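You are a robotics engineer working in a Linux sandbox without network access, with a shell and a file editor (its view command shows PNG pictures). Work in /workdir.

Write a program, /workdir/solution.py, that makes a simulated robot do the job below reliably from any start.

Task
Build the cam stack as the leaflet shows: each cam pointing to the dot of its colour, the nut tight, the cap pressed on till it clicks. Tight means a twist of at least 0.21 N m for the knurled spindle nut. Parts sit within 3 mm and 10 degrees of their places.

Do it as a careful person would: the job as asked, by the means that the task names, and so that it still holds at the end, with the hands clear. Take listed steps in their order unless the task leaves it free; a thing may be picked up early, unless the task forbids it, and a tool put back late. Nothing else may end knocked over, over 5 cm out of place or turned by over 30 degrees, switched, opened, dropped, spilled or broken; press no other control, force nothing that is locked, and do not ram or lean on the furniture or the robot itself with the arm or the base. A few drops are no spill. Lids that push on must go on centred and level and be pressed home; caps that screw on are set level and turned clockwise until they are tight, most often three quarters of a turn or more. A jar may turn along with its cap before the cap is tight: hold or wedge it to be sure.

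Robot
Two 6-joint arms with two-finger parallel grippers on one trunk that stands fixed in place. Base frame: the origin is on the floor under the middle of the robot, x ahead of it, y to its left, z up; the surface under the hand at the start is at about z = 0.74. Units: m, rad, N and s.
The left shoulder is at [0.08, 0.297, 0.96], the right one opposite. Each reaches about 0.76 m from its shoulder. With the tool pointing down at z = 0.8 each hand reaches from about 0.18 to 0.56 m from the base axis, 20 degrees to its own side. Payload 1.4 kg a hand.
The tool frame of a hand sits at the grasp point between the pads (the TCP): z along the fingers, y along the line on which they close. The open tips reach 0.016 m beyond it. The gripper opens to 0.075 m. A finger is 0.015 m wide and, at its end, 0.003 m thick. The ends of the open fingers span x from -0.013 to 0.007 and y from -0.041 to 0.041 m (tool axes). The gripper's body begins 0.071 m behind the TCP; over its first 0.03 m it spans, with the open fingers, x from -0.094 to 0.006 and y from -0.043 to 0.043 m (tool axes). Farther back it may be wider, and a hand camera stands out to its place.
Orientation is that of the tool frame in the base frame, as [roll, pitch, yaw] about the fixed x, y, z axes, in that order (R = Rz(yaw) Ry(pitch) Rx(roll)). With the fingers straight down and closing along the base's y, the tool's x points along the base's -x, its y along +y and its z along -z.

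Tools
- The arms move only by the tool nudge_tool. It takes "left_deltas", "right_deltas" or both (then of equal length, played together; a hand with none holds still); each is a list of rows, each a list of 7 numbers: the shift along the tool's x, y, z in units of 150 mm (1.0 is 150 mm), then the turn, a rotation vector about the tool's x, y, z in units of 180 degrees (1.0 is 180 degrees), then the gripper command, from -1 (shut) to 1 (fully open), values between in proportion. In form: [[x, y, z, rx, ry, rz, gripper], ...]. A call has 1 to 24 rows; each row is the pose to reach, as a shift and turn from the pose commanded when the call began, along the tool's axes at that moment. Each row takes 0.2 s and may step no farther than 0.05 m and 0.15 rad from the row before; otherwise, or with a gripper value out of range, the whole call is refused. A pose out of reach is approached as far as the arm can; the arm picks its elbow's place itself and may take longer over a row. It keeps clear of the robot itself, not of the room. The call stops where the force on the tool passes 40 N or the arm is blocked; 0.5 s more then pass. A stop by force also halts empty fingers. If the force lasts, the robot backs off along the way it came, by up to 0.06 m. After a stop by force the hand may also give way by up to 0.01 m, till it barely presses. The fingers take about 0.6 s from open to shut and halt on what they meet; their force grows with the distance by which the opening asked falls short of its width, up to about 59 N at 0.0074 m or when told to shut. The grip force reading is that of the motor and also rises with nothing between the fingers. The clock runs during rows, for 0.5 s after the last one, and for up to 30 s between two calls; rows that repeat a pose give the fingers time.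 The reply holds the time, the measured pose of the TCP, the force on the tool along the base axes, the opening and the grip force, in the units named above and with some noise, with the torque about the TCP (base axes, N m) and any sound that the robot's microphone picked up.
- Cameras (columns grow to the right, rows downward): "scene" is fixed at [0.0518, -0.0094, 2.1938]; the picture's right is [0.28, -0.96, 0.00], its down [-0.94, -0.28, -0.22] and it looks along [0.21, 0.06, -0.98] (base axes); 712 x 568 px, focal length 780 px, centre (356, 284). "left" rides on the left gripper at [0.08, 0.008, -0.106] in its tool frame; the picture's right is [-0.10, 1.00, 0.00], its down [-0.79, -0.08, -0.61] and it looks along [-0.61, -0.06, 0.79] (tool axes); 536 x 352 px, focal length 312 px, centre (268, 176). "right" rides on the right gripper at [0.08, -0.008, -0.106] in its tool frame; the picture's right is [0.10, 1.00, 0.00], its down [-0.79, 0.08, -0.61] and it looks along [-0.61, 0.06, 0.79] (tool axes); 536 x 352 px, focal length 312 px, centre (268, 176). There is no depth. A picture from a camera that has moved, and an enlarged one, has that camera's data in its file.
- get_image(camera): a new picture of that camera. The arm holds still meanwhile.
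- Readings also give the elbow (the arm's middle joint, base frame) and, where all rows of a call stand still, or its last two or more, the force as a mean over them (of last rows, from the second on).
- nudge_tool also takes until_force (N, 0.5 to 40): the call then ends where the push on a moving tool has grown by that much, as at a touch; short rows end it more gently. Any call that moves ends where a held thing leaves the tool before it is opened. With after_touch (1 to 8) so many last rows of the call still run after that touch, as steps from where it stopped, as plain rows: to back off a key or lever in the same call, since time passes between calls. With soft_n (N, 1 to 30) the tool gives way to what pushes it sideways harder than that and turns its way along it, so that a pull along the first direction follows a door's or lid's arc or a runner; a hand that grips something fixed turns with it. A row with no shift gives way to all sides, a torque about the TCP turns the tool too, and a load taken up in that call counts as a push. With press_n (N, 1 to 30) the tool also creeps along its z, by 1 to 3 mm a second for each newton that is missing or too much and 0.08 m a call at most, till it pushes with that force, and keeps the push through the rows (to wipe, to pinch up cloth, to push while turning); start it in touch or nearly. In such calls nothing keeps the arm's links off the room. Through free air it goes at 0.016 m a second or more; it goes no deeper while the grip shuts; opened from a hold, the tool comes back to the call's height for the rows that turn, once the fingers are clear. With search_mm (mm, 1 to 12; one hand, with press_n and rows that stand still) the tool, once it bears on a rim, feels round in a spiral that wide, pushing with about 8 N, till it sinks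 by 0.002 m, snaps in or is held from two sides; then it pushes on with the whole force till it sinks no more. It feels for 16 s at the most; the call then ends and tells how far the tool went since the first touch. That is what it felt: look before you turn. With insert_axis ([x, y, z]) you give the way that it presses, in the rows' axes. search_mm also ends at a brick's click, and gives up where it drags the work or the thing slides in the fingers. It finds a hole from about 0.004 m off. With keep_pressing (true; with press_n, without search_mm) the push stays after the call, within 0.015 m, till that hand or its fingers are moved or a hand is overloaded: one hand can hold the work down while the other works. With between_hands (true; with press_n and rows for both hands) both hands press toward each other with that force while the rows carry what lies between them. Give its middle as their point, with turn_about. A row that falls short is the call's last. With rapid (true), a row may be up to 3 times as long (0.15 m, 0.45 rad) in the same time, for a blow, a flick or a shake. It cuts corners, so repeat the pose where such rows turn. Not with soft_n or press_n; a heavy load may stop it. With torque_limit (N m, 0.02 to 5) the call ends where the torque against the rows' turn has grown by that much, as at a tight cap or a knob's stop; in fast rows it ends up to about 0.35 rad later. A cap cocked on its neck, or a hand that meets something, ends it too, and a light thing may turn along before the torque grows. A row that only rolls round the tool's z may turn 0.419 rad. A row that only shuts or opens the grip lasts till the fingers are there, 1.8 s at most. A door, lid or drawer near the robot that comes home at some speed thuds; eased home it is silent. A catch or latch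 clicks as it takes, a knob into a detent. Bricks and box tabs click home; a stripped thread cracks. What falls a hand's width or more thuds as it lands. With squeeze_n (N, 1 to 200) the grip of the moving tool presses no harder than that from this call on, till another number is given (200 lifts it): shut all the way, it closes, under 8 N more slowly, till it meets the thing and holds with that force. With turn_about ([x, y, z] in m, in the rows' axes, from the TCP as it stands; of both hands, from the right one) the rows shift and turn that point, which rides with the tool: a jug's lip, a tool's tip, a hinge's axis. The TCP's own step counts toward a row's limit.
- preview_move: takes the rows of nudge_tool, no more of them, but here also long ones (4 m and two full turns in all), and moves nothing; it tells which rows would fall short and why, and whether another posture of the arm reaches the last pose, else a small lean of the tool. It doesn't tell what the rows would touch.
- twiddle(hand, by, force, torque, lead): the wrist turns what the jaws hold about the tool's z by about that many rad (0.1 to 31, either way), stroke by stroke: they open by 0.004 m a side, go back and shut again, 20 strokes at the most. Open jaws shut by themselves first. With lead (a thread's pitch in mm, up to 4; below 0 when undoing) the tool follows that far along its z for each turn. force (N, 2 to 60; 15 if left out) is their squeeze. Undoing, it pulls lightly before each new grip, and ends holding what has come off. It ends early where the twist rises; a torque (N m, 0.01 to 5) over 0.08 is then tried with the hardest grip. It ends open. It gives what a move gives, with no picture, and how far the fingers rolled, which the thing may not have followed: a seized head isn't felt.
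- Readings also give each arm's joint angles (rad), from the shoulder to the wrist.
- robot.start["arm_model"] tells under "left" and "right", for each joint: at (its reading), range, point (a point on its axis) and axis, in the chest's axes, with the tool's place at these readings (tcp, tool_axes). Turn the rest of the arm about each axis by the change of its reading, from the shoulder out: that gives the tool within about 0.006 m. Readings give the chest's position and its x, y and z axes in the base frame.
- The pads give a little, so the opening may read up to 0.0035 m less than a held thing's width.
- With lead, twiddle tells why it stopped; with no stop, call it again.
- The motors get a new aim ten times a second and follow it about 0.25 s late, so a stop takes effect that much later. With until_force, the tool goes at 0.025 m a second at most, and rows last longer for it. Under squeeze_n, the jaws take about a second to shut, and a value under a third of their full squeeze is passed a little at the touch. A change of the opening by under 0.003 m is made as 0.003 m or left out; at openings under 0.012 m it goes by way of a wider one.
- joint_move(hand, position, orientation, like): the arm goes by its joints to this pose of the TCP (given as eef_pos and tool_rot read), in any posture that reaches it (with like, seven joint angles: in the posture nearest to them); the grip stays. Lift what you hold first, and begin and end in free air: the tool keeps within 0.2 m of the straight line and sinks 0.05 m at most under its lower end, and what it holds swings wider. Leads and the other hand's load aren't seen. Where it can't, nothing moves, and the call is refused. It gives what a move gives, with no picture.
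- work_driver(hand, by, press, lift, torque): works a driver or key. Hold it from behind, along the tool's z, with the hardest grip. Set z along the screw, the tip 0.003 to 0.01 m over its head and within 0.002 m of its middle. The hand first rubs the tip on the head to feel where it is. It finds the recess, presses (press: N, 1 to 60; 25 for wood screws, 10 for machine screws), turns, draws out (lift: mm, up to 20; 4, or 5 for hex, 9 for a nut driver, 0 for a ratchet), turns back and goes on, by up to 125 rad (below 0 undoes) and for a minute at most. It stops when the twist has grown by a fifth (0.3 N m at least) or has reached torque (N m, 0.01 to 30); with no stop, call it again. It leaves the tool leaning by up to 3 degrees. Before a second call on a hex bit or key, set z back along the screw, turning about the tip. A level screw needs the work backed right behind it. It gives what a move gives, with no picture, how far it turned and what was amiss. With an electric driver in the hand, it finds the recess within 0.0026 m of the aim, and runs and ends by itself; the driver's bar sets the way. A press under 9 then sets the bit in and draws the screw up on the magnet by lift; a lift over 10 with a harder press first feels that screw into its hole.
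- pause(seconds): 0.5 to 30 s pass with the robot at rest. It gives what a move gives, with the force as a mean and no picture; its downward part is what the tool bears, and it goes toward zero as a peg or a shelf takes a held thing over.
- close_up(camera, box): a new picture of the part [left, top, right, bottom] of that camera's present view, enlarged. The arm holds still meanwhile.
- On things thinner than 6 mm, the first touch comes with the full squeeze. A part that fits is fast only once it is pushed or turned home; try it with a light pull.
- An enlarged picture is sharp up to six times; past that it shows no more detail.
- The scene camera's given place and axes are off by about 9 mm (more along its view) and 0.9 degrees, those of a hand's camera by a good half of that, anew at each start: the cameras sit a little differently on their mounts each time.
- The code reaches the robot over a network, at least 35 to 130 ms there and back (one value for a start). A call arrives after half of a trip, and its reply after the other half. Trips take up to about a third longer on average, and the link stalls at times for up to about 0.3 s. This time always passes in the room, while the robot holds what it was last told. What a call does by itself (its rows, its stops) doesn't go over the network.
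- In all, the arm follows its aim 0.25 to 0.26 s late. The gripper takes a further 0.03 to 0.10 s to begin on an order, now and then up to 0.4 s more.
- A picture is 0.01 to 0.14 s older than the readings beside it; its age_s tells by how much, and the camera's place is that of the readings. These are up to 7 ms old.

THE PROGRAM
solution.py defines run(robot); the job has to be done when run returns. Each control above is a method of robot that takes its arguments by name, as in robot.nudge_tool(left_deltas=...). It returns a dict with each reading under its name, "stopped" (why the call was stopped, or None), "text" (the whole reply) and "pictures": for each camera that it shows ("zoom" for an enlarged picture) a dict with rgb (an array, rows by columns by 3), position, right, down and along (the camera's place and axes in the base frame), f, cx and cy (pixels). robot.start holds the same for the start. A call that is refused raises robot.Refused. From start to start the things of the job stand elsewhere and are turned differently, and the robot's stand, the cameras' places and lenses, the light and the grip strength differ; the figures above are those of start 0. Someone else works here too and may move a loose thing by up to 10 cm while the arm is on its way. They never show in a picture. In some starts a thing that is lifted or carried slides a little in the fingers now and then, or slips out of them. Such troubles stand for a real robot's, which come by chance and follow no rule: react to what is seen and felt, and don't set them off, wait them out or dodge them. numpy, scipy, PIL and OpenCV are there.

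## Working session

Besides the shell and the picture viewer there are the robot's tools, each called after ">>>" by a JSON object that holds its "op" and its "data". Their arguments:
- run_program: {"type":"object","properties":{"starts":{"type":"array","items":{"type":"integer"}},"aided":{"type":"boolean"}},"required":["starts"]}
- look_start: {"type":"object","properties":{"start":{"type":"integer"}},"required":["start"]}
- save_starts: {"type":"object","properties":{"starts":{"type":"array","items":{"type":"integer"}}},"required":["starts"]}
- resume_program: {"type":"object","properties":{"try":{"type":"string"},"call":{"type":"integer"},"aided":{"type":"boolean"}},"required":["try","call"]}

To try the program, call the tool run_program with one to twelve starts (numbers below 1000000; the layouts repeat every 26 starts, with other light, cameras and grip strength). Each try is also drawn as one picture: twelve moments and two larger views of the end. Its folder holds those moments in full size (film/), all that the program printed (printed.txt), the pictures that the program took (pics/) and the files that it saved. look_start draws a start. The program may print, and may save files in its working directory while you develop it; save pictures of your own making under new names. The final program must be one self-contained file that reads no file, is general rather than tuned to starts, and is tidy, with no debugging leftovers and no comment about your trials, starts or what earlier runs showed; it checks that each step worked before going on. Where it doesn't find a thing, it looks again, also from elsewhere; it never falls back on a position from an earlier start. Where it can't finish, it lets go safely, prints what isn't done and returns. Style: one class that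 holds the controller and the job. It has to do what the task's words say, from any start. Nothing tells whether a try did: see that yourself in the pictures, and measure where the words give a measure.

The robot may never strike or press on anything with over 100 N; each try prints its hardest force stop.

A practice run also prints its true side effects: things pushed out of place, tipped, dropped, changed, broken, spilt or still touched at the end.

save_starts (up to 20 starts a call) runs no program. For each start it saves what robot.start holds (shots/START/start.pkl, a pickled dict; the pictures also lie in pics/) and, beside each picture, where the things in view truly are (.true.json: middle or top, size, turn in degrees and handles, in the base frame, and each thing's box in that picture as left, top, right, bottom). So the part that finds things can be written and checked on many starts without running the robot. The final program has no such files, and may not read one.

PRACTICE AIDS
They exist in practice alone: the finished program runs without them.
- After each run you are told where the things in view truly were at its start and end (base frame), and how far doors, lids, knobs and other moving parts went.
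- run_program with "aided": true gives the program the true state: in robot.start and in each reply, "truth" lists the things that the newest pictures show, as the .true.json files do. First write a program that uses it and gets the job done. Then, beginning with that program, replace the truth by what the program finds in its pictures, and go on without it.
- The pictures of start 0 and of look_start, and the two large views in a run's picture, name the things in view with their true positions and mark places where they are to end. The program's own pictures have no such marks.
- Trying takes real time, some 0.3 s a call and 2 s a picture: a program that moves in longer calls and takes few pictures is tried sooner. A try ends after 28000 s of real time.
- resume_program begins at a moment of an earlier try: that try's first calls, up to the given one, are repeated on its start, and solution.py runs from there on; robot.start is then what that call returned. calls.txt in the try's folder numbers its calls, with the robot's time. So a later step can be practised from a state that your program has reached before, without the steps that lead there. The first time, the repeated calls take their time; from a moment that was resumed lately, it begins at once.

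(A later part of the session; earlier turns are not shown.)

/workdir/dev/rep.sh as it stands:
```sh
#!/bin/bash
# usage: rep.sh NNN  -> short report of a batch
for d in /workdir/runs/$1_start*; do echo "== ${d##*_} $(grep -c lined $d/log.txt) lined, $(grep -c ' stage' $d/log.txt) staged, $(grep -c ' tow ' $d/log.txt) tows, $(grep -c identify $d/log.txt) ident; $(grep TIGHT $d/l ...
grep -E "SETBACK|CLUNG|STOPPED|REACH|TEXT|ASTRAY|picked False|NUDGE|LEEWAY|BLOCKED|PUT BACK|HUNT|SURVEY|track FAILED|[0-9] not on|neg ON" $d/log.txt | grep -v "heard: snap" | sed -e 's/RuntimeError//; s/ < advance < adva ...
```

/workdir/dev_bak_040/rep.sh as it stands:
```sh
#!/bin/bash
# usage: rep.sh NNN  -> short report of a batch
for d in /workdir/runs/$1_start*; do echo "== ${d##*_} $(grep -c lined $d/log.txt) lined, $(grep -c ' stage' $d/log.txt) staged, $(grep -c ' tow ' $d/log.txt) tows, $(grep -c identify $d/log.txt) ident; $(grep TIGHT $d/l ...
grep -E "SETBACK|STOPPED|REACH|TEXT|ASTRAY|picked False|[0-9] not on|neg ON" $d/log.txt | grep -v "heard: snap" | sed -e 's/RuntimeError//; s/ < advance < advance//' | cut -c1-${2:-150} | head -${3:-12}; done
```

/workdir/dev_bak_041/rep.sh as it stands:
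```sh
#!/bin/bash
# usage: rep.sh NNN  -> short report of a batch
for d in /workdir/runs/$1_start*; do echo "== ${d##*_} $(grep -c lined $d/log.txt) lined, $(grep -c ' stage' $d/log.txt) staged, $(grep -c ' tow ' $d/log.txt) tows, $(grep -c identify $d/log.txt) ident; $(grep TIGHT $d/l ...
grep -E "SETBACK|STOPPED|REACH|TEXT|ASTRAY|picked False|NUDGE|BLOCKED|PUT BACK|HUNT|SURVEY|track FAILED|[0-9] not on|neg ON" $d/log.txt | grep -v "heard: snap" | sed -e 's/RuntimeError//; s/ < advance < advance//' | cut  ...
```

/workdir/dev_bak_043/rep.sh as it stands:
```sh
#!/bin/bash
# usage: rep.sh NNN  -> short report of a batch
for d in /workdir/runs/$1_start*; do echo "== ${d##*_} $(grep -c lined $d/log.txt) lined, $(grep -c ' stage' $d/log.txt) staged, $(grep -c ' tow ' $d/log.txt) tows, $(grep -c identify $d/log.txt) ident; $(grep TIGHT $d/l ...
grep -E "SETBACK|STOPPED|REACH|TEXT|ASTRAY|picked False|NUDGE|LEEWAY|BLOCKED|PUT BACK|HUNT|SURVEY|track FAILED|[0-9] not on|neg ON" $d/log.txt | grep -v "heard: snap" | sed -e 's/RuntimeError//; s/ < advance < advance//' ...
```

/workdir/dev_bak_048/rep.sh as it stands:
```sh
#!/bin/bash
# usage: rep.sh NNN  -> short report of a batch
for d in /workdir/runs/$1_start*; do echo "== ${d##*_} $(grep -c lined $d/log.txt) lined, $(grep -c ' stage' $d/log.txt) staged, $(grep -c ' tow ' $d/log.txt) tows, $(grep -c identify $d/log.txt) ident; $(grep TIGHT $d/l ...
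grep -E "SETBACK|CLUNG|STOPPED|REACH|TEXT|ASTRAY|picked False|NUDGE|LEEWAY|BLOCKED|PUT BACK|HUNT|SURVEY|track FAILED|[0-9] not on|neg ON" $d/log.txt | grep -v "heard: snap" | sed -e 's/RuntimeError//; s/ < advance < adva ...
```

>>> {"op": "run_program", "data": {"starts": [183,185,186,192,193,195,197,199,201,203,206,207]}}

```text
start 183: the program ran to its end; ended at 1295 s after 719 calls; force stops 0; side effects: none; picture: runs/049_start183/film.png
truly, at the start (base frame, m): spindle stand middle [0.573, 0.028, 0.826], turned 111.0 degrees; red cam middle [0.549, 0.348, 0.762], turned -11.0 degrees; brass spacer ring middle [0.481, -0.15, 0.744], turned 80.0 degrees; white cam middle [0.443, 0.113, 0.744], turned 157.0 degrees; brass spacer ring middle [0.433, -0.432, 0.752], turned -8.0 degrees; green cam middle [0.37, 0.173, 0.744], turned -139.0 degrees; brass spacer ring middle [0.569, -0.277, 0.762], turned 157.0 degrees; yellow cam middle [0.543, 0.17, 0.762], turned -13.0 degrees; brass spacer ring middle [0.547, -0.152, 0.744], turned -113.0 degrees; brass spacer ring middle [0.416, -0.307, 0.752], turned 90.0 degrees; orange cam middle [0.421, 0.321, 0.762], turned 1.0 degrees; bronze bearing sleeve middle [0.373, -0.42, 0.747], turned 160.0 degrees; knurled spindle nut middle [0.565, -0.33, 0.765], turned -93.0 degrees; black spindle cap middle [0.522, -0.499, 0.751], turned -51.0 degrees; black parts board middle [0.501, 0.258, 0.749], turned -91.0 degrees; black parts board middle [0.527, -0.297, 0.749], turned -93.0 degrees
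truly, at the end (base frame, m): spindle stand middle [0.362, 0.0, 0.826], turned 108.0 degrees; red cam middle [0.367, 0.004, 0.768], turned 47.0 degrees; white cam middle [0.356, 0.001, 0.786], turned 168.0 degrees; green cam middle [0.364, -0.007, 0.804], turned -72.0 degrees; yellow cam middle [0.361, 0.006, 0.822], turned 106.0 degrees; blue cam middle [0.369, -0.002, 0.84], turned -15.0 degrees; orange cam middle [0.358, -0.005, 0.858], turned -138.0 degrees; bronze bearing sleeve middle [0.363, 0.0, 0.885], turned -127.0 degrees; knurled spindle nut middle [0.362, 0.0, 0.87], turned -74.0 degrees; black spindle cap middle [0.362, 0.0, 0.907], turned 23.0 degrees; black parts board middle [0.527, -0.297, 0.749], turned -93.0 degrees; black parts board middle [0.501, 0.258, 0.749], turned -91.0 degrees
The cam stack is built.
stacked 14 real 1969

start 185: the program ran to its end; ended at 1184 s after 634 calls; force stops 0; side effects: none; picture: runs/049_start185/film.png
truly, at the start (base frame, m): spindle stand middle [0.47, 0.017, 0.826], turned 66.0 degrees; red cam middle [0.513, 0.27, 0.762], turned 61.0 degrees; brass spacer ring middle [0.382, -0.26, 0.762], turned -90.0 degrees; white cam middle [0.434, 0.171, 0.762], turned -10.0 degrees; brass spacer ring middle [0.462, -0.274, 0.762], turned 90.0 degrees; green cam middle [0.332, 0.241, 0.744], turned -50.0 degrees; brass spacer ring middle [0.371, -0.484, 0.744], turned 62.0 degrees; yellow cam middle [0.503, 0.18, 0.762], turned 10.0 degrees; brass spacer ring middle [0.533, -0.108, 0.744], turned 149.0 degrees; blue cam middle [0.476, 0.419, 0.754], turned -68.0 degrees; brass spacer ring middle [0.335, -0.412, 0.744], turned 86.0 degrees; orange cam middle [0.356, 0.353, 0.744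], turned 47.0 degrees; bronze bearing sleeve middle [0.476, -0.403, 0.765], turned -154.0 degrees; knurled spindle nut middle [0.508, -0.346, 0.765], turned -93.0 degrees; black spindle cap middle [0.446, -0.346, 0.769], turned 137.0 degrees; black parts board middle [0.469, -0.313, 0.749], turned -93.0 degrees
truly, at the end (base frame, m): spindle stand middle [0.376, -0.007, 0.826], turned 27.0 degrees; red cam middle [0.381, -0.011, 0.768], turned -33.0 degrees; white cam middle [0.376, -0.001, 0.786], turned 87.0 degrees; green cam middle [0.37, -0.01, 0.804], turned -153.0 degrees; yellow cam middle [0.382, -0.004, 0.822], turned 26.0 degrees; blue cam middle [0.375, -0.014, 0.84], turned -97.0 degrees; orange cam middle [0.371, -0.003, 0.858], turned 141.0 degrees; bronze bearing sleeve middle [0.376, -0.007, 0.885], turned -69.0 degrees; knurled spindle nut middle [0.376, -0.007, 0.87], turned 174.0 degrees; black spindle cap middle [0.376, -0.007, 0.907], turned -161.0 degrees; black parts board middle [0.464, 0.271, 0.749], turned -99.0 degrees; black parts board middle [0.469, -0.313, 0.749], turned -93.0 degrees
The cam stack is built.
stacked 14 real 1769

start 186: the program ran to its end; ended at 1233 s after 653 calls; force stops 0; side effects: none; picture: runs/049_start186/film.png
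truly, at the start (base frame, m): spindle stand middle [0.469, -0.002, 0.826], turned -152.0 degrees; red cam middle [0.458, 0.256, 0.762], turned 70.0 degrees; brass spacer ring middle [0.344, -0.222, 0.762], turned -86.0 degrees; white cam middle [0.333, 0.098, 0.744], turned -15.0 degrees; brass spacer ring middle [0.368, -0.472, 0.744], turned -3.0 degrees; green cam middle [0.274, 0.23, 0.744], turned 52.0 degrees; brass spacer ring middle [0.296, -0.42, 0.762], turned -149.0 degrees; yellow cam middle [0.462, 0.166, 0.762], turned 19.0 degrees; brass spacer ring middle [0.559, -0.211, 0.744], turned 135.0 degrees; blue cam middle [0.461, 0.34, 0.762], turned 44.0 degrees; brass spacer ring middle [0.454, -0.442, 0.762], turned -42.0 degrees; orange cam middle [0.287, 0.324, 0.753], turned 8.0 degrees; bronze bearing sleeve middle [0.323, -0.358, 0.765], turned 20.0 degrees; knurled spindle nut middle [0.428, -0.347, 0.765], turned -90.0 degrees; black spindle cap middle [0.424, -0.498, 0.751], turned -59.0 degrees; black parts board middle [0.389, -0.316, 0.749], turned -90.0 degrees
truly, at the end (base frame, m): spindle stand middle [0.367, -0.018, 0.826], turned -159.0 degrees; red cam middle [0.362, -0.014, 0.768], turned 141.0 degrees; white cam middle [0.366, -0.025, 0.786], turned -99.0 degrees; green cam middle [0.373, -0.016, 0.804], turned 20.0 degrees; yellow cam middle [0.36, -0.02, 0.822], turned -160.0 degrees; blue cam middle [0.368, -0.012, 0.84], turned 77.0 degrees; orange cam middle [0.371, -0.023, 0.858], turned -45.0 degrees; bronze bearing sleeve middle [0.367, -0.018, 0.885], turned 131.0 degrees; knurled spindle nut middle [0.367, -0.018, 0.87], turned -74.0 degrees; black spindle cap middle [0.367, -0.018, 0.907], turned 11.0 degrees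; black parts board middle [0.389, -0.316, 0.749], turned -90.0 degrees; black parts board middle [0.41, 0.25, 0.749], turned -90.0 degrees; duster middle [0.571, -0.584, 0.757], its own corners [[0.635, -0.654, 0.741], [0.671, -0.577, 0.749], [0.48, -0.539, 0.741], [0.509, -0.676, 0.741]], 27% lying open
The cam stack is built.
stacked 14 real 1868

start 192: the program ran to its end; ended at 1304 s after 680 calls; force stops 0; side effects: none; picture: runs/049_start192/film.png
truly, at the start (base frame, m): spindle stand middle [0.548, -0.084, 0.826], turned -68.0 degrees; red cam middle [0.558, 0.256, 0.762], turned 70.0 degrees; brass spacer ring middle [0.508, -0.268, 0.762], turned -1.0 degrees; white cam middle [0.413, 0.112, 0.755], turned -170.0 degrees; brass spacer ring middle [0.495, -0.482, 0.752], turned -171.0 degrees; green cam middle [0.485, 0.202, 0.762], turned -149.0 degrees; brass spacer ring middle [0.493, -0.406, 0.762], turned 84.0 degrees; yellow cam middle [0.562, 0.166, 0.762], turned 19.0 degrees; brass spacer ring middle [0.581, -0.267, 0.762], turned 170.0 degrees; blue cam middle [0.561, 0.34, 0.762], turned 44.0 degrees; brass spacer ring middle [0.423, -0.336, 0.762], turned -3.0 degrees; orange cam middle [0.387, 0.276, 0.744], turned -94.0 degrees; bronze bearing sleeve middle [0.369, -0.347, 0.747], turned 9.0 degrees; knurled spindle nut middle [0.544, -0.372, 0.765], turned -93.0 degrees; black spindle cap middle [0.426, -0.425, 0.769], turned 59.0 degrees; black parts board middle [0.51, 0.25, 0.749], turned -90.0 degrees
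truly, at the end (base frame, m): spindle stand middle [0.362, -0.004, 0.826], turned -74.0 degrees; red cam middle [0.357, -0.009, 0.768], turned -134.0 degrees; white cam middle [0.368, -0.005, 0.786], turned -14.0 degrees; green cam middle [0.36, 0.002, 0.804], turned 105.0 degrees; yellow cam middle [0.363, -0.01, 0.822], turned -76.0 degrees; blue cam middle [0.356, -0.002, 0.84], turned 162.0 degrees; orange cam middle [0.367, 0.0, 0.858], turned 40.0 degrees; bronze bearing sleeve middle [0.362, -0.004, 0.885], turned 30.0 degrees; knurled spindle nut middle [0.362, -0.004, 0.87], turned -159.0 degrees; black spindle cap middle [0.362, -0.004, 0.907], turned 132.0 degrees; black parts board middle [0.505, -0.339, 0.749], turned -93.0 degrees; black parts board middle [0.51, 0.25, 0.749], turned -90.0 degrees
The cam stack is built.
stacked 14 real 1870

start 193: the program ran to its end; ended at 1721 s after 919 calls; force stops 0; side effects: none; picture: runs/049_start193/film.png
truly, at the start (base frame, m): spindle stand middle [0.599, -0.031, 0.826], turned -20.0 degrees; red cam middle [0.619, 0.414, 0.762], turned -166.0 degrees; brass spacer ring middle [0.506, -0.185, 0.762], turned -94.0 degrees; white cam middle [0.423, 0.147, 0.744], turned 83.0 degrees; brass spacer ring middle [0.409, -0.386, 0.752], turned -100.0 degrees; green cam middle [0.572, 0.304, 0.762], turned -162.0 degrees; brass spacer ring middle [0.513, -0.421, 0.752], turned 175.0 degrees; yellow cam middle [0.645, 0.294, 0.762], turned -64.0 degrees; brass spacer ring middle [0.67, -0.166, 0.744], turned 92.0 degrees; blue cam middle [0.617, 0.482, 0.755], turned 0.0 degrees; brass spacer ring middle [0.471, -0.242, 0.762], turned 139.0 degrees; orange cam middle [0.487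, 0.243, 0.744], turned -68.0 degrees; bronze bearing sleeve middle [0.449, -0.433, 0.747], turned -2.0 degrees; knurled spindle nut middle [0.572, -0.32, 0.765], turned -98.0 degrees; black spindle cap middle [0.465, -0.302, 0.769], turned 151.0 degrees; black parts board middle [0.537, -0.283, 0.749], turned -98.0 degrees
truly, at the end (base frame, m): spindle stand middle [0.406, 0.014, 0.826], turned -26.0 degrees; red cam middle [0.406, 0.008, 0.768], turned -86.0 degrees; white cam middle [0.412, 0.018, 0.786], turned 35.0 degrees; green cam middle [0.4, 0.017, 0.804], turned 153.0 degrees; yellow cam middle [0.412, 0.011, 0.822], turned -28.0 degrees; blue cam middle [0.4, 0.011, 0.84], turned -150.0 degrees; orange cam middle [0.406, 0.021, 0.858], turned 89.0 degrees; bronze bearing sleeve middle [0.406, 0.015, 0.885], turned 19.0 degrees; knurled spindle nut middle [0.406, 0.014, 0.87], turned -92.0 degrees; black spindle cap middle [0.406, 0.014, 0.907], turned -171.0 degrees; black parts board middle [0.536, -0.283, 0.749], turned -98.0 degrees; black parts board middle [0.595, 0.331, 0.749], turned -78.0 degrees
Setback: the blue could not be picked up.
The cam stack is built.
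stacked 14 real 2370

start 195: the program ran to its end; ended at 1142 s after 631 calls; force stops 0; side effects: none; picture: runs/049_start195/film.png
truly, at the start (base frame, m): spindle stand middle [0.45, -0.004, 0.826], turned -124.0 degrees; red cam middle [0.587, 0.15, 0.744], turned -157.0 degrees; brass spacer ring middle [0.463, -0.283, 0.762], turned 96.0 degrees; white cam middle [0.465, 0.141, 0.762], turned -34.0 degrees; brass spacer ring middle [0.317, -0.418, 0.744], turned 48.0 degrees; green cam middle [0.448, 0.379, 0.762], turned -68.0 degrees; brass spacer ring middle [0.506, -0.424, 0.762], turned -97.0 degrees; yellow cam middle [0.545, 0.288, 0.762], turned 42.0 degrees; brass spacer ring middle [0.542, -0.152, 0.744], turned -124.0 degrees; blue cam middle [0.52, 0.36, 0.762], turned -141.0 degrees; brass spacer ring middle [0.46, -0.445, 0.762], turned -107.0 degrees; orange cam middle [0.322, 0.314, 0.744], turned -157.0 degrees; bronze bearing sleeve middle [0.456, -0.39, 0.765], turned -112.0 degrees; knurled spindle nut middle [0.503, -0.369, 0.765], turned -94.0 degrees; black spindle cap middle [0.382, -0.305, 0.769], turned 61.0 degrees; black parts board middle [0.465, -0.335, 0.749], turned -94.0 degrees
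truly, at the end (base frame, m): spindle stand middle [0.355, 0.008, 0.826], turned -122.0 degrees; red cam middle [0.349, 0.009, 0.768], turned 178.0 degrees; white cam middle [0.358, 0.002, 0.786], turned -63.0 degrees; green cam middle [0.358, 0.014, 0.804], turned 58.0 degrees; yellow cam middle [0.352, 0.003, 0.822], turned -122.0 degrees; blue cam middle [0.352, 0.014, 0.84], turned 116.0 degrees; orange cam middle [0.361, 0.008, 0.858], turned -6.0 degrees; bronze bearing sleeve middle [0.355, 0.008, 0.885], turned -18.0 degrees; knurled spindle nut middle [0.355, 0.008, 0.87], turned -131.0 degrees; black spindle cap middle [0.355, 0.008, 0.907], turned 116.0 degrees; black parts board middle [0.465, -0.335, 0.749], turned -94.0 degrees; black parts board middle [0.494, 0.281, 0.749], turned -75.0 degrees
The cam stack is built.
stacked 14 real 1688

start 197: the program ran to its end; ended at 1281 s after 666 calls; force stops 0; side effects: none; picture: runs/049_start197/film.png
truly, at the start (base frame, m): spindle stand middle [0.469, 0.067, 0.826], turned 122.0 degrees; red cam middle [0.463, 0.434, 0.762], turned 68.0 degrees; brass spacer ring middle [0.367, -0.034, 0.752], turned -179.0 degrees; white cam middle [0.382, 0.372, 0.762], turned -95.0 degrees; brass spacer ring middle [0.463, -0.149, 0.762], turned -25.0 degrees; green cam middle [0.315, 0.413, 0.762], turned -70.0 degrees; brass spacer ring middle [0.408, -0.264, 0.762], turned -68.0 degrees; yellow cam middle [0.464, 0.344, 0.762], turned 17.0 degrees; brass spacer ring middle [0.552, -0.04, 0.744], turned 81.0 degrees; blue cam middle [0.466, 0.582, 0.744], turned -131.0 degrees; brass spacer ring middle [0.361, -0.353, 0.744], turned -43.0 degrees; orange cam middle [0.292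, 0.305, 0.744], turned -48.0 degrees; bronze bearing sleeve middle [0.428, -0.33, 0.747], turned -1.0 degrees; knurled spindle nut middle [0.461, -0.2, 0.765], turned -89.0 degrees; black spindle cap middle [0.355, -0.191, 0.769], turned 87.0 degrees; black parts board middle [0.42, -0.17, 0.749], turned -89.0 degrees
truly, at the end (base frame, m): spindle stand middle [0.377, 0.061, 0.826], turned 115.0 degrees; red cam middle [0.381, 0.066, 0.768], turned 54.0 degrees; white cam middle [0.371, 0.061, 0.786], turned 175.0 degrees; green cam middle [0.38, 0.055, 0.804], turned -65.0 degrees; yellow cam middle [0.375, 0.067, 0.822], turned 114.0 degrees; blue cam middle [0.384, 0.06, 0.84], turned -8.0 degrees; orange cam middle [0.373, 0.056, 0.858], turned -131.0 degrees; bronze bearing sleeve middle [0.377, 0.06, 0.885], turned 55.0 degrees; knurled spindle nut middle [0.377, 0.061, 0.87], turned -87.0 degrees; black spindle cap middle [0.377, 0.061, 0.907], turned 104.0 degrees; black parts board middle [0.414, 0.429, 0.749], turned -92.0 degrees; duster middle [0.571, -0.434, 0.757], its own corners [[0.635, -0.504, 0.741], [0.671, -0.427, 0.749], [0.48, -0.389, 0.741], [0.509, -0.526, 0.741]], 27% lying open; black parts board middle [0.42, -0.17, 0.749], turned -89.0 degrees
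The cam stack is built.
stacked 14 real 1885

start 199: the program ran to its end; ended at 1507 s after 810 calls; force stops 0; side effects: none; picture: runs/049_start199/film.png
truly, at the start (base frame, m): spindle stand middle [0.413, 0.085, 0.826], turned 123.0 degrees; red cam middle [0.508, 0.406, 0.762], turned 70.0 degrees; brass spacer ring middle [0.418, -0.069, 0.762], turned -89.0 degrees; white cam middle [0.338, 0.429, 0.744], turned 53.0 degrees; brass spacer ring middle [0.495, -0.36, 0.744], turned -49.0 degrees; green cam middle [0.327, 0.359, 0.744], turned 82.0 degrees; brass spacer ring middle [0.453, -0.331, 0.744], turned 4.0 degrees; yellow cam middle [0.512, 0.316, 0.762], turned 19.0 degrees; brass spacer ring middle [0.582, -0.059, 0.744], turned 29.0 degrees; blue cam middle [0.513, 0.547, 0.752], turned 155.0 degrees; brass spacer ring middle [0.46, -0.253, 0.762], turned -52.0 degrees; orange cam middle [0.424, 0.347, 0.762], turned 119.0 degrees; bronze bearing sleeve middle [0.394, -0.137, 0.765], turned 175.0 degrees; knurled spindle nut middle [0.496, -0.197, 0.765], turned -93.0 degrees; black spindle cap middle [0.359, -0.263, 0.769], turned -46.0 degrees; black parts board middle [0.46, 0.4, 0.749], turned -90.0 degrees
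truly, at the end (base frame, m): spindle stand middle [0.364, 0.052, 0.826], turned 116.0 degrees; red cam middle [0.368, 0.058, 0.768], turned 57.0 degrees; white cam middle [0.358, 0.053, 0.786], turned 176.0 degrees; green cam middle [0.367, 0.047, 0.804], turned -64.0 degrees; yellow cam middle [0.362, 0.058, 0.822], turned 114.0 degrees; brass spacer ring middle [0.365, 0.052, 0.795], turned 58.0 degrees; blue cam middle [0.371, 0.052, 0.84], turned -7.0 degrees; orange cam middle [0.36, 0.047, 0.858], turned -129.0 degrees; bronze bearing sleeve middle [0.364, 0.052, 0.885], turned 142.0 degrees; knurled spindle nut middle [0.364, 0.052, 0.87], turned -126.0 degrees; black spindle cap middle [0.364, 0.052, 0.907], turned -17.0 degrees; black parts board middle [0.46, 0.4, 0.749], turned -90.0 degrees; black parts board middle [0.458, -0.164, 0.749], turned -93.0 degrees
Setback: the blue could not be picked up.
The cam stack is built.
stacked 14 real 2139

start 201: the program ran to its end; ended at 1318 s after 716 calls; force stops 0; side effects: none; picture: runs/049_start201/film.png
truly, at the start (base frame, m): spindle stand middle [0.591, 0.131, 0.826], turned -70.0 degrees; red cam middle [0.556, 0.439, 0.762], turned 72.0 degrees; brass spacer ring middle [0.386, -0.089, 0.762], turned -127.0 degrees; white cam middle [0.43, 0.273, 0.744], turned -172.0 degrees; brass spacer ring middle [0.438, -0.344, 0.744], turned 110.0 degrees; green cam middle [0.478, 0.563, 0.76], turned -41.0 degrees; brass spacer ring middle [0.323, -0.212, 0.752], turned -90.0 degrees; yellow cam middle [0.566, 0.309, 0.762], turned 144.0 degrees; brass spacer ring middle [0.552, -0.072, 0.744], turned 141.0 degrees; blue cam middle [0.555, 0.523, 0.762], turned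 46.0 degrees; brass spacer ring middle [0.316, -0.132, 0.744], turned -29.0 degrees; orange cam middle [0.385, 0.471, 0.744], turned -121.0 degrees; bronze bearing sleeve middle [0.486, -0.277, 0.765], turned -22.0 degrees; knurled spindle nut middle [0.474, -0.191, 0.765], turned -90.0 degrees; black spindle cap middle [0.428, -0.234, 0.769], turned -87.0 degrees; black parts board middle [0.508, 0.431, 0.749], turned -88.0 degrees
truly, at the end (base frame, m): spindle stand middle [0.356, 0.052, 0.826], turned -77.0 degrees; red cam middle [0.352, 0.048, 0.768], turned -137.0 degrees; white cam middle [0.363, 0.05, 0.786], turned -17.0 degrees; green cam middle [0.355, 0.058, 0.804], turned 101.0 degrees; yellow cam middle [0.358, 0.046, 0.822], turned -80.0 degrees; blue cam middle [0.35, 0.054, 0.84], turned 159.0 degrees; orange cam middle [0.362, 0.056, 0.858], turned 37.0 degrees; bronze bearing sleeve middle [0.357, 0.052, 0.885], turned 14.0 degrees; knurled spindle nut middle [0.356, 0.052, 0.87], turned -91.0 degrees; black spindle cap middle [0.356, 0.052, 0.907], turned -41.0 degrees; black parts board middle [0.508, 0.431, 0.749], turned -87.0 degrees; black parts board middle [0.435, -0.16, 0.749], turned -90.0 degrees
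The cam stack is built.
stacked 14 real 1886

start 203: the program ran to its end; ended at 1262 s after 662 calls; force stops 0; side effects: none; picture: runs/049_start203/film.png
truly, at the start (base frame, m): spindle stand middle [0.577, -0.014, 0.826], turned -73.0 degrees; red cam middle [0.563, 0.296, 0.762], turned 70.0 degrees; brass spacer ring middle [0.427, -0.187, 0.762], turned 156.0 degrees; white cam middle [0.472, 0.25, 0.762], turned -67.0 degrees; brass spacer ring middle [0.501, -0.462, 0.744], turned -94.0 degrees; green cam middle [0.483, 0.136, 0.744], turned -2.0 degrees; brass spacer ring middle [0.334, -0.188, 0.752], turned -76.0 degrees; yellow cam middle [0.562, 0.184, 0.762], turned 135.0 degrees; brass spacer ring middle [0.545, -0.156, 0.762], turned 93.0 degrees; blue cam middle [0.566, 0.381, 0.762], turned 44.0 degrees; brass spacer ring middle [0.426, -0.426, 0.744], turned 85.0 degrees; orange cam middle [0.47, 0.361, 0.762], turned 122.0 degrees; bronze bearing sleeve middle [0.344, -0.262, 0.765], turned -73.0 degrees; knurled spindle nut middle [0.477, -0.273, 0.765], turned -95.0 degrees; black spindle cap middle [0.489, -0.332, 0.769], turned -4.0 degrees; black parts board middle [0.515, 0.29, 0.749], turned -90.0 degrees
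truly, at the end (base frame, m): spindle stand middle [0.378, 0.012, 0.826], turned -74.0 degrees; red cam middle [0.373, 0.007, 0.768], turned -134.0 degrees; brass spacer ring middle [0.378, 0.012, 0.813], turned -141.0 degrees; white cam middle [0.384, 0.01, 0.786], turned -14.0 degrees; brass spacer ring middle [0.378, 0.012, 0.849], turned 3.0 degrees; green cam middle [0.376, 0.018, 0.804], turned 106.0 degrees; brass spacer ring middle [0.378, 0.012, 0.777], turned 70.0 degrees; yellow cam middle [0.38, 0.006, 0.822], turned -75.0 degrees; brass spacer ring middle [0.378, 0.012, 0.795], turned 112.0 degrees; blue cam middle [0.372, 0.014, 0.84], turned 163.0 degrees; brass spacer ring middle [0.378, 0.012, 0.831], turned -179.0 degrees; orange cam middle [0.383, 0.016, 0.858], turned 41.0 degrees; bronze bearing sleeve middle [0.378, 0.012, 0.885], turned -42.0 degrees; knurled spindle nut middle [0.378, 0.012, 0.87], turned -148.0 degrees; black spindle cap middle [0.378, 0.012, 0.907], turned 44.0 degrees; black parts board middle [0.44, -0.238, 0.749], turned -95.0 degrees
The cam stack is built.
stacked 14 real 1823

start 206: the program ran to its end; ended at 1230 s after 663 calls; force stops 0; side effects: none; picture: runs/049_start206/film.png
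truly, at the start (base frame, m): spindle stand middle [0.481, 0.033, 0.826], turned -8.0 degrees; red cam middle [0.558, 0.306, 0.762], turned 69.0 degrees; brass spacer ring middle [0.403, -0.213, 0.744], turned -11.0 degrees; white cam middle [0.449, 0.15, 0.744], turned -11.0 degrees; brass spacer ring middle [0.388, -0.323, 0.744], turned 121.0 degrees; green cam middle [0.373, 0.213, 0.744], turned 170.0 degrees; brass spacer ring middle [0.488, -0.397, 0.752], turned -2.0 degrees; yellow cam middle [0.562, 0.216, 0.762], turned 19.0 degrees; brass spacer ring middle [0.615, -0.157, 0.762], turned 172.0 degrees; blue cam middle [0.558, 0.441, 0.756], turned 129.0 degrees; brass spacer ring middle [0.575, -0.407, 0.752], turned 13.0 degrees; orange cam middle [0.435, 0.385, 0.762], turned 6.0 degrees; bronze bearing sleeve middle [0.421, -0.376, 0.765], turned 47.0 degrees; knurled spindle nut middle [0.555, -0.293, 0.765], turned -92.0 degrees; black spindle cap middle [0.471, -0.448, 0.751], turned 35.0 degrees; black parts board middle [0.51, 0.3, 0.749], turned -90.0 degrees
truly, at the end (base frame, m): spindle stand middle [0.347, 0.009, 0.826], turned -17.0 degrees; red cam middle [0.348, 0.002, 0.768], turned -77.0 degrees; white cam middle [0.352, 0.013, 0.786], turned 43.0 degrees; green cam middle [0.341, 0.01, 0.804], turned 164.0 degrees; yellow cam middle [0.353, 0.006, 0.822], turned -17.0 degrees; blue cam middle [0.342, 0.004, 0.84], turned -139.0 degrees; orange cam middle [0.346, 0.015, 0.858], turned 100.0 degrees; bronze bearing sleeve middle [0.347, 0.009, 0.885], turned 67.0 degrees; knurled spindle nut middle [0.347, 0.009, 0.87], turned -65.0 degrees; black spindle cap middle [0.347, 0.009, 0.907], turned 76.0 degrees; black parts board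 middle [0.516, -0.26, 0.749], turned -92.0 degrees; black parts board middle [0.51, 0.3, 0.749], turned -90.0 degrees
The cam stack is built.
stacked 14 real 1801

start 207: the program ran to its end; ended at 1198 s after 636 calls; force stops 0; side effects: none; picture: runs/049_start207/film.png
truly, at the start (base frame, m): spindle stand middle [0.509, -0.023, 0.826], turned 19.0 degrees; red cam middle [0.551, 0.265, 0.762], turned 67.0 degrees; brass spacer ring middle [0.409, -0.218, 0.762], turned 102.0 degrees; white cam middle [0.372, 0.281, 0.744], turned 25.0 degrees; brass spacer ring middle [0.326, -0.391, 0.744], turned -168.0 degrees; green cam middle [0.415, 0.203, 0.762], turned 158.0 degrees; brass spacer ring middle [0.375, -0.257, 0.762], turned -169.0 degrees; yellow cam middle [0.551, 0.175, 0.762], turned 16.0 degrees; brass spacer ring middle [0.529, -0.163, 0.752], turned -7.0 degrees; blue cam middle [0.558, 0.349, 0.762], turned 41.0 degrees; brass spacer ring middle [0.529, -0.474, 0.744], turned -32.0 degrees; orange cam middle [0.446, 0.11, 0.744], turned 8.0 degrees; bronze bearing sleeve middle [0.36, -0.336, 0.765], turned 124.0 degrees; knurled spindle nut middle [0.493, -0.329, 0.765], turned -100.0 degrees; black spindle cap middle [0.444, -0.38, 0.769], turned 71.0 degrees; black parts board middle [0.503, 0.261, 0.749], turned -93.0 degrees
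truly, at the end (base frame, m): spindle stand middle [0.373, -0.01, 0.826], turned 10.0 degrees; red cam middle [0.377, -0.014, 0.768], turned -50.0 degrees; brass spacer ring middle [0.373, -0.009, 0.777], turned 126.0 degrees; white cam middle [0.376, -0.004, 0.786], turned 69.0 degrees; brass spacer ring middle [0.374, -0.01, 0.813], turned -134.0 degrees; green cam middle [0.367, -0.011, 0.804], turned -171.0 degrees; brass spacer ring middle [0.374, -0.01, 0.795], turned -176.0 degrees; yellow cam middle [0.38, -0.008, 0.822], turned 10.0 degrees; brass spacer ring middle [0.374, -0.01, 0.831], turned 18.0 degrees; blue cam middle [0.371, -0.016, 0.84], turned -112.0 degrees; orange cam middle [0.37, -0.004, 0.858], turned 125.0 degrees; bronze bearing sleeve middle [0.373, -0.01, 0.885], turned 175.0 degrees; knurled spindle nut middle [0.373, -0.01, 0.87], turned -76.0 degrees; black spindle cap middle [0.373, -0.01, 0.907], turned 125.0 degrees; black parts board middle [0.459, -0.292, 0.749], turned -100.0 degrees; black parts board middle [0.503, 0.261, 0.749], turned -93.0 degrees
The cam stack is built.
stacked 14 real 1856
```

```bash
cd /workdir/dev && ./rep.sh 049 130 10; grep -c unhooked /workdir/runs/049_start*/log.txt
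```

```text
== start183 31 lined, 2 staged, 1 tows, 23 ident; TIGHTENED 0.34 idle 0.11 right lean 3 
 131  NUDGE cam left cost 0.5 tilt -0 [452.6  98.  744.5] [ -8.6 -38.    0. ]
 142   CLUNG 5 [443.4  65.2 756.8]
== start185 25 lined, 1 staged, 1 tows, 19 ident; TIGHTENED 0.33 idle 0.10 left lean 3 
 393  NUDGE cam left cost 0.4 tilt -0 [333.5 360.1 744.5] [-37.5   7.9   0. ]
== start186 27 lined, 1 staged, 1 tows, 19 ident; TIGHTENED 0.34 idle 0.11 right lean 3 
 135  NUDGE cam left cost 0.4 tilt -0 [325.4 102.8 744.5] [-13.4 -30.8   0. ]
== start192 27 lined, 2 staged, 2 tows, 21 ident; TIGHTENED 0.33 idle 0.10 left lean 3 
  63    track FAILED
 144  NUDGE cam left cost 0.9 tilt -0 [410.9 121.7 757. ] [  1.1 -37.7   0. ]
 449  NUDGE cam left cost 0.4 tilt -0 [374.7 292.  744.5] [-38.7  -4.    0. ]
== start193 25 lined, 3 staged, 1 tows, 44 ident; TIGHTENED 0.34 idle 0.11 left lean 6 
 345 HUNT blue
 347 SURVEY
 397 HUNT blue
 405 SURVEY
 453 HUNT blue
 461 SURVEY
 509 HUNT blue
 513 HUNT blue
 517 HUNT blue
 522  NUDGE cam left cost 1.4 tilt 30 [581.5 463.7 758.2] [-13.5  36.3   0. ]
== start195 25 lined, 0 staged, 1 tows, 15 ident; TIGHTENED 0.34 idle 0.09 left lean 3 
  51    track FAILED
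  68  NUDGE cam left cost 1.5 tilt 30 [594.9 150.  744.5] [ -6.9 -38.    0. ]
  80   CLUNG 5 [581.7 112.4 755. ]
== start197 27 lined, 2 staged, 1 tows, 21 ident; TIGHTENED 0.39 idle 0.11 left lean 0 
  46    track FAILED
 432  NUDGE cam left cost 0.7 tilt -0 [279.  308.6 744.5] [-35.   15.4   0. ]
== start199 25 lined, 2 staged, 1 tows, 32 ident; TIGHTENED 0.31 idle 0.09 left lean 3 
  67  picked False width 48.1 
  72 HUNT red
  72 SURVEY
 413  NUDGE cam left cost 1.5 tilt 15 [523.4 544.3 753.7] [-15.4  35.7   0. ]
 433  NUDGE cam left cost 1.0 tilt -0 [520.  548.5 753.7] [-16.   35.5   0. ]
 454  NUDGE cam left cost 1.0 tilt -0 [519.8 548.8 753.5] [-15.8  35.2   0. ]
 475  NUDGE cam left cost 1.2 tilt 15 [522.7 545.2 754.3] [-2.7 38.8  0. ]
 494  NUDGE cam left cost 1.2 tilt 15 [524.1 547.8 753.6] [-12.1  36.2   0. ]
 509 SETBACK ('the blue could not be picked up') fetch
== start201 27 lined, 3 staged, 1 tows, 27 ident; TIGHTENED 0.32 idle 0.08 left lean 3 
 133  NUDGE cam left cost 0.3 tilt -0 [440.9 272.6 744.5] [-12.9 -36.6   0. ]
 211  picked False width 21.0 
 472  NUDGE cam left cost 0.4 tilt -0 [393.9 480.2 744.5] [-37.9   7.8   0. ]
== start203 25 lined, 1 staged, 1 tows, 21 ident; TIGHTENED 0.33 idle 0.09 left lean 3 
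 103  picked False width 35.9 
 213  NUDGE cam left cost 0.6 tilt -0 [468.  142.4 744.5] [ -4.  -38.4   0. ]
 292   BLOCKED centre [5.4 -0.8 1.0|-0.3 -1.0 0.3]
 293  picked False width 48.1 
== start206 25 lined, 3 staged, 1 tows, 23 ident; TIGHTENED 0.33 idle 0.10 right lean 3 
 109 PUT BACK
 109  picked False width 36.6 
 141  NUDGE cam left cost 0.6 tilt -0 [460.9 129.4 744.5] [ -8.9 -37.4   0. ]
== start207 26 lined, 1 staged, 1 tows, 22 ident; TIGHTENED 0.33 idle 0.10 right lean 3 
 201  picked False width 47.5 
 404  NUDGE cam left cost 1.0 tilt -0 [435.7 106.3 744.5] [  4.3 -34.3   0. ]
/workdir/runs/049_start183/log.txt:0
/workdir/runs/049_start185/log.txt:1
/workdir/runs/049_start186/log.txt:1
/workdir/runs/049_start192/log.txt:2
/workdir/runs/049_start193/log.txt:1
/workdir/runs/049_start195/log.txt:0
/workdir/runs/049_start197/log.txt:1
/workdir/runs/049_start199/log.txt:5
/workdir/runs/049_start201/log.txt:2
/workdir/runs/049_start203/log.txt:1
/workdir/runs/049_start206/log.txt:1
/workdir/runs/049_start207/log.txt:1
```

```bash
cd /workdir/runs && grep -vE "learn|refit" 049_start193/log.txt | awk '$1>=335 && $1<=640' | cut -c1-170 | head -90
```

```text
 340 ON SPINDLE ring 0.76 [0.0 -0.3 -0.0|0.2 -0.0 0.1]
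 340 DONE ring t 619
 340 neg not on spindle blue 0.13 [0.0 -0.1 9.7|0.3 -0.3 1.1]
 343   identify cam 0.53 ring 0.56 sleeve 0.44 nut 0.39 cap 0.01 [-12.4   2.2   6.1] tilt 88
 345   identify cam 0.29 ring 0.56 sleeve 0.39 nut 0.30 cap 0.00 [7.  2.2 6.7] tilt 85
 345 HUNT blue
 347   identify cam 0.39 ring 0.48 sleeve 0.32 nut 0.38 cap 0.00 [ 3.7 -1.   0.2] tilt 80
 347 SURVEY
 395   identify cam 0.27 ring 0.30 sleeve 0.45 nut 0.42 cap 0.17 [-9.9 -1.   0.8] tilt 91
 397   identify cam 0.31 ring 0.28 sleeve 0.40 nut 0.43 cap 0.23 [  0.2  14.8 -12.7] tilt 84
 397 HUNT blue
 399   identify cam 0.26 ring 0.22 sleeve 0.19 nut 0.24 cap 0.17 [-18.5  -8.7  13.8] tilt 58
 405   identify cam 0.19 ring 0.40 sleeve 0.29 nut 0.46 cap 0.01 [2.7 7.8 0.5] tilt 96
 405 SURVEY
 453   identify cam 0.16 ring 0.54 sleeve 0.45 nut 0.32 cap 0.00 [-6.3  1.1  9.3] tilt 90
 453 HUNT blue
 455   identify cam 0.32 ring 0.53 sleeve 0.40 nut 0.33 cap 0.01 [ 1.4 -0.   0.5] tilt 81
 457   identify cam 0.12 ring 0.14 sleeve 0.10 nut 0.14 cap 0.08 [14.6 16.  -3.4] tilt 11
 461 SURVEY
 509   identify cam 0.19 ring 0.44 sleeve 0.45 nut 0.31 cap 0.01 [-5.5 -3.8  7.2] tilt 93
 509 HUNT blue
 511   identify cam 0.36 ring 0.53 sleeve 0.26 nut 0.35 cap 0.00 [-0.6  3.5  0.3] tilt 82
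 513   identify cam 0.28 ring 0.41 sleeve 0.35 nut 0.45 cap 0.00 [ 9.8  6.4 13.1] tilt 87
 513 HUNT blue
 515   identify cam 0.36 ring 0.47 sleeve 0.37 nut 0.49 cap 0.00 [0.9 8.4 0.3] tilt 93
 517   identify cam 0.30 ring 0.43 sleeve 0.33 nut 0.45 cap 0.00 [12.1  5.9 15. ] tilt 86
 517 HUNT blue
 519   identify cam 0.36 ring 0.45 sleeve 0.40 nut 0.45 cap 0.00 [-0.3  7.9  0. ] tilt 91
 521   identify cam 0.35 ring 0.45 sleeve 0.37 nut 0.44 cap 0.01 [10.8  5.8 14.8] tilt 87
 522  NUDGE cam left cost 1.4 tilt 30 [581.5 463.7 758.2] [-13.5  36.3   0. ]
 527   identify cam 0.25 ring 0.41 sleeve 0.31 nut 0.46 cap 0.00 [ 9.6 13.2 10.4] tilt 93
 527 HUNT blue
 529   identify cam 0.40 ring 0.43 sleeve 0.39 nut 0.47 cap 0.00 [1.4 4.4 0. ] tilt 94
 531   identify cam 0.43 ring 0.32 sleeve 0.30 nut 0.44 cap 0.00 [17.  15.5  0.6] tilt 85
 532  pick cam left  cost 5.0 tilt 45 span 9 elbow 1.64 [595.9 481.1 763.7]
 538   eased [0.9 -1.0 2.0|0.0 -0.2 -0.1]
 539   centred [0.4 -0.4 0.3|0.2 -0.0 0.2]
 540   shut 0.0 pad [586.6 480.3 771.1] F [-5.9, -1.8, 3.0]
 542  picked False width 21.0 
 543   identify cam 0.51 ring 0.54 sleeve 0.56 nut 0.37 cap 0.01 [-11.7  -5.7   4. ] tilt 88
 543 SETBACK RuntimeError('the blue could not be picked up') fetch < advance < advance
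 550   identify cam 0.31 ring 0.21 sleeve 0.37 nut 0.24 cap 0.00 [-14.6   3.5  -8.2] tilt 153
 556   identify cam 0.08 ring 0.44 sleeve 0.21 nut 0.29 cap 0.08 [19.3 -0.9 -3. ] tilt 93
 556 HUNT blue
 558   identify cam 0.15 ring 0.36 sleeve 0.31 nut 0.39 cap 0.01 [-13.2  -3.    3.6] tilt 85
 564   identify cam 0.47 ring 0.45 sleeve 0.37 nut 0.33 cap 0.01 [-23.2  -5.5   6.7] tilt 88
 565  pick cam left  cost 5.0 tilt 48 span 9 elbow 1.67 [600.8 482.5 768.1]
 571   eased [2.9 1.1 1.5|0.1 -0.5 -0.2]
 573   centred [0.5 -0.3 0.0|-0.3 0.3 -0.3]
 574   shut 8.2 pad [604.6 480.1 776.9] F [-1.8, -1.1, -0.8]
 574   gripped [ 1.1  0.9 22.5]
 575  picked True width 8.2 [ 1.1  0.  22.5]
 575  stage
 583   identify cam 0.79 ring 0.26 sleeve 0.24 nut 0.25 cap 0.00 [-1.4 -3.1  0.5] tilt 1
 584  pick cam left  cost 2.1 tilt 8 span 36 elbow 1.97 [406.9 287.7 744.5]
 588   eased [0.6 0.5 0.8|-0.1 -0.1 0.1]
 588   centred [0.6 0.5 0.8|-0.1 -0.1 0.1]
 589   shut 34.9 pad [409.9 290.8 748.6] F [-1.4, -1.6, 4.9]
 589   gripped [ 3.9  0.7 14.5]
 591  picked True width 34.9 [ 4.1 -0.5 14.9]
 591  place blue left slant 8 [ 4.1 -0.5 14.9]
 596   lined 3 [1.0 0.6 -1.1|-0.4 0.1 0.2]
 597   slid to 167.5 [-0.1 -0.1 -0.2|-0.1 0.1 0.1] F 1.6
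 598   slid to 131.0 [0.0 0.9 -2.4|0.1 0.1 0.0] F 0.3
 601   lined 3 [-0.1 0.0 -1.1|0.4 -0.1 0.2]
 602   slid to 117.0 [0.9 1.3 1.1|0.1 -0.1 0.1] F 3.5
 603   slid to 101.1 [-0.7 -0.8 2.7|-0.0 -0.2 -0.1] F 3.2
 609 ON SPINDLE blue 0.74 [0.7 -0.2 -2.4|0.1 0.2 0.2]
 609 DONE blue t 1123
 609 neg not on spindle ring 0.18 [0.1 0.1 -1.2|0.0 0.3 0.1]
 612   identify cam 0.17 ring 0.78 sleeve 0.41 nut 0.28 cap 0.09 [-0.9 -6.6 -0.1] tilt 2
 613  pick ring right  cost 1.8 tilt 12 span 24 elbow 1.73 [ 398.2 -508.2  744.5]
 617   eased [-1.2 0.1 -0.7|0.2 0.1 0.1]
 618   centred [-0.5 -0.6 -0.0|0.2 -0.1 -0.6]
 619   shut 22.7 pad [ 401.3 -509.6  748.1] F [0.5, -1.0, 0.5]
 619   gripped [ 4.5  0.6 13.7]
 621  picked True width 22.7 [ 1.7  0.1 13.8]
 621  place ring right slant 13 [ 1.7  0.1 13.8]
 625   lined 2 [0.5 -0.6 -2.0|-0.2 -0.0 -0.1]
 626   slid to 167.5 [0.8 -0.4 -0.1|-0.1 0.0 -0.2] F 2.2
 627   slid to 131.0 [-0.7 2.3 -0.8|0.1 -0.2 0.1] F 3.4
 628   lined 1 [-0.1 0.7 0.9|0.1 0.3 -0.2]
 629   slid to 117.0 [0.9 -1.4 -2.0|-0.2 0.4 -0.0] F 2.9
 630   slid to 110.1 [0.0 0.1 1.8|-0.1 0.1 -0.2] F 1.1
 636 ON SPINDLE ring 0.81 [0.1 -0.3 -0.1|-0.0 -0.1 0.2]
 636 DONE ring t 1171
 636 neg not on spindle orange 0.15 [-0.1 0.1 0.7|-0.3 -0.2 0.5]
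 636 HUNT orange
 638   identify cam 0.20 ring 0.20 sleeve 0.22 nut 0.20 cap 0.16 [24.8 -2.1 12.6] tilt 99
```

```bash
cd /workdir/runs && grep -vE "learn|refit" 049_start199/log.txt | awk '$1>=395 && $1<=560' | cut -c1-170 | head -70
```

```text
 398   lined 9 [0.6 0.7 -1.3|-0.4 -0.1 0.5]
 399   slid to 117.0 [1.5 -0.1 -0.1|-0.0 -0.2 -0.2] F 2.3
 400   slid to 98.7 [-0.6 1.1 1.2|0.3 -0.6 0.2] F 2.7
 406 ON SPINDLE ring 0.75 [-0.0 -0.0 -0.8|-0.1 0.0 -0.0]
 406 DONE ring t 728
 406 neg not on spindle blue 0.16 [-0.1 -0.0 -0.7|-0.1 -0.1 -0.1]
 410   identify cam 0.53 ring 0.31 sleeve 0.37 nut 0.30 cap 0.00 [ 7.1  3.1 -0.2] tilt 33
 412   identify cam 0.56 ring 0.30 sleeve 0.30 nut 0.27 cap 0.00 [ 3.6 -4.8  0.2] tilt 34
 413  NUDGE cam left cost 1.5 tilt 15 [523.4 544.3 753.7] [-15.4  35.7   0. ]
 416   shut 0.0 pad [519.5 543.7 782.9] F [-1.6, -0.4, 2.7]
 420   eased [2.2 -0.1 3.8|0.0 -0.4 0.2]
 423   unhooked 2 [504.1 580.2 764.4]
 426   identify cam 0.33 ring 0.33 sleeve 0.26 nut 0.26 cap 0.00 [ -0.4 -19.8  10.3] tilt 92
 432   identify cam 0.55 ring 0.39 sleeve 0.33 nut 0.29 cap 0.00 [-1.   0.8 -1.2] tilt 34
 433  NUDGE cam left cost 1.0 tilt -0 [520.  548.5 753.7] [-16.   35.5   0. ]
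 436   shut 0.0 pad [520.2 546.7 776.8] F [-8.0, -4.3, 0.4]
 440   eased [3.1 2.2 6.6|0.5 -1.0 -0.2]
 443   unhooked 2 [500.7 578.5 756.4]
 446   identify cam 0.04 ring 0.16 sleeve 0.20 nut 0.15 cap 0.09 [-3.7 12.6 -1.4] tilt 108
 453   identify cam 0.54 ring 0.32 sleeve 0.30 nut 0.28 cap 0.00 [-1.3 -0.1 -1.1] tilt 33
 454  NUDGE cam left cost 1.0 tilt -0 [519.8 548.8 753.5] [-15.8  35.2   0. ]
 457   shut 0.0 pad [520.3 546.5 781. ] F [1.8, 1.1, 1.2]
 461   eased [0.8 0.0 1.2|0.1 -0.2 -0.1]
 464   unhooked 2 [504.3 578.5 764. ]
 467   identify cam 0.06 ring 0.11 sleeve 0.13 nut 0.13 cap 0.08 [ 0.8 27.2  3.9] tilt 88
 474   identify cam 0.57 ring 0.30 sleeve 0.25 nut 0.28 cap 0.00 [-1.3 -2.   0.1] tilt 37
 475  NUDGE cam left cost 1.2 tilt 15 [522.7 545.2 754.3] [-2.7 38.8  0. ]
 478   shut 0.0 pad [516.9 545.7 780.8] F [3.8, 1.8, 1.3]
 481   eased [2.3 1.5 3.2|0.5 -0.7 -0.3]
 484   unhooked 2 [515.  580.2 761. ]
 487   identify cam 0.36 ring 0.30 sleeve 0.15 nut 0.22 cap 0.00 [ -5.6 -19.8   7.2] tilt 95
 493   identify cam 0.58 ring 0.33 sleeve 0.32 nut 0.27 cap 0.00 [-0.3 -0.5 -0.4] tilt 33
 494  NUDGE cam left cost 1.2 tilt 15 [524.1 547.8 753.6] [-12.1  36.2   0. ]
 497   shut 0.0 pad [520.7 548.5 780.8] F [0.5, 1.8, 2.1]
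 500   eased [-1.0 -0.3 2.1|-0.1 0.3 0.2]
 503   unhooked 2 [505.5 579.7 754.4]
 506   identify cam 0.75 ring 0.31 sleeve 0.34 nut 0.22 cap 0.00 [ 10.2 -26.   -6.6] tilt 2
 509   identify cam 0.81 ring 0.32 sleeve 0.28 nut 0.27 cap 0.01 [-2.1  0.5  0.8] tilt 2
 509 SETBACK RuntimeError('the blue could not be picked up') fetch < advance < advance
 518   identify cam 0.78 ring 0.34 sleeve 0.26 nut 0.28 cap 0.01 [-0.   0.   0.7] tilt 2
 519  pick cam left  cost 2.7 tilt 4 span 36 elbow 0.65 [520.4 557.  744.5]
 523   eased [-0.0 -0.3 -0.9|-0.2 -0.2 0.2]
 524   centred [0.2 -0.5 0.0|-0.2 -0.2 0.2]
 525   shut 35.0 pad [519.4 559.6 746.8] F [10.7, 6.8, 2.2]
 525   gripped [ 4.6  1.  13. ]
 527  picked True width 35.0 [ 5.1 -0.  12.3]
 527  place blue left slant 2 [ 5.1 -0.  12.3]
 531   lined 2 [1.2 -0.3 0.7|0.2 -0.3 0.3]
 532   slid to 167.5 [0.3 0.7 -0.6|0.1 -0.0 -0.3] F 1.9
 533   slid to 131.0 [-0.8 1.0 -4.4|0.3 0.4 0.2] F 1.3
 536   lined 3 [-0.3 0.6 1.0|-0.0 0.1 -0.6]
 537   slid to 117.0 [0.8 -0.1 0.2|-0.0 -0.3 -0.1] F 2.7
 538   slid to 103.6 [0.3 -0.8 -0.0|-0.1 -0.2 -0.1] F 1.6
 544 ON SPINDLE blue 0.77 [-0.5 -0.2 -1.7|0.1 -0.2 -0.7]
 544 DONE blue t 992
 544 neg not on spindle ring 0.16 [0.0 0.2 -0.2|-0.2 0.3 0.0]
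 547   identify cam 0.20 ring 0.76 sleeve 0.37 nut 0.29 cap 0.27 [ 3.5  1.7 -0.6] tilt 1
 548  pick ring right  cost 1.9 tilt 12 span 24 elbow 1.45 [ 502.5 -357.9  744.5]
 553   eased [-0.2 -1.0 0.0|-0.0 -0.1 0.0]
 553   centred [-0.2 -1.0 0.0|-0.0 -0.1 0.0]
 554   shut 22.6 pad [ 503.7 -357.6  747.8] F [2.4, -0.4, 4.7]
 554   gripped [ 2.4  1.  13.8]
 556  picked True width 22.6 [ 3.  -0.1 14.3]
 556  place ring right slant 13 [ 3.  -0.1 14.3]
 560   lined 3 [0.7 -0.7 -2.3|0.1 0.1 0.2]
```

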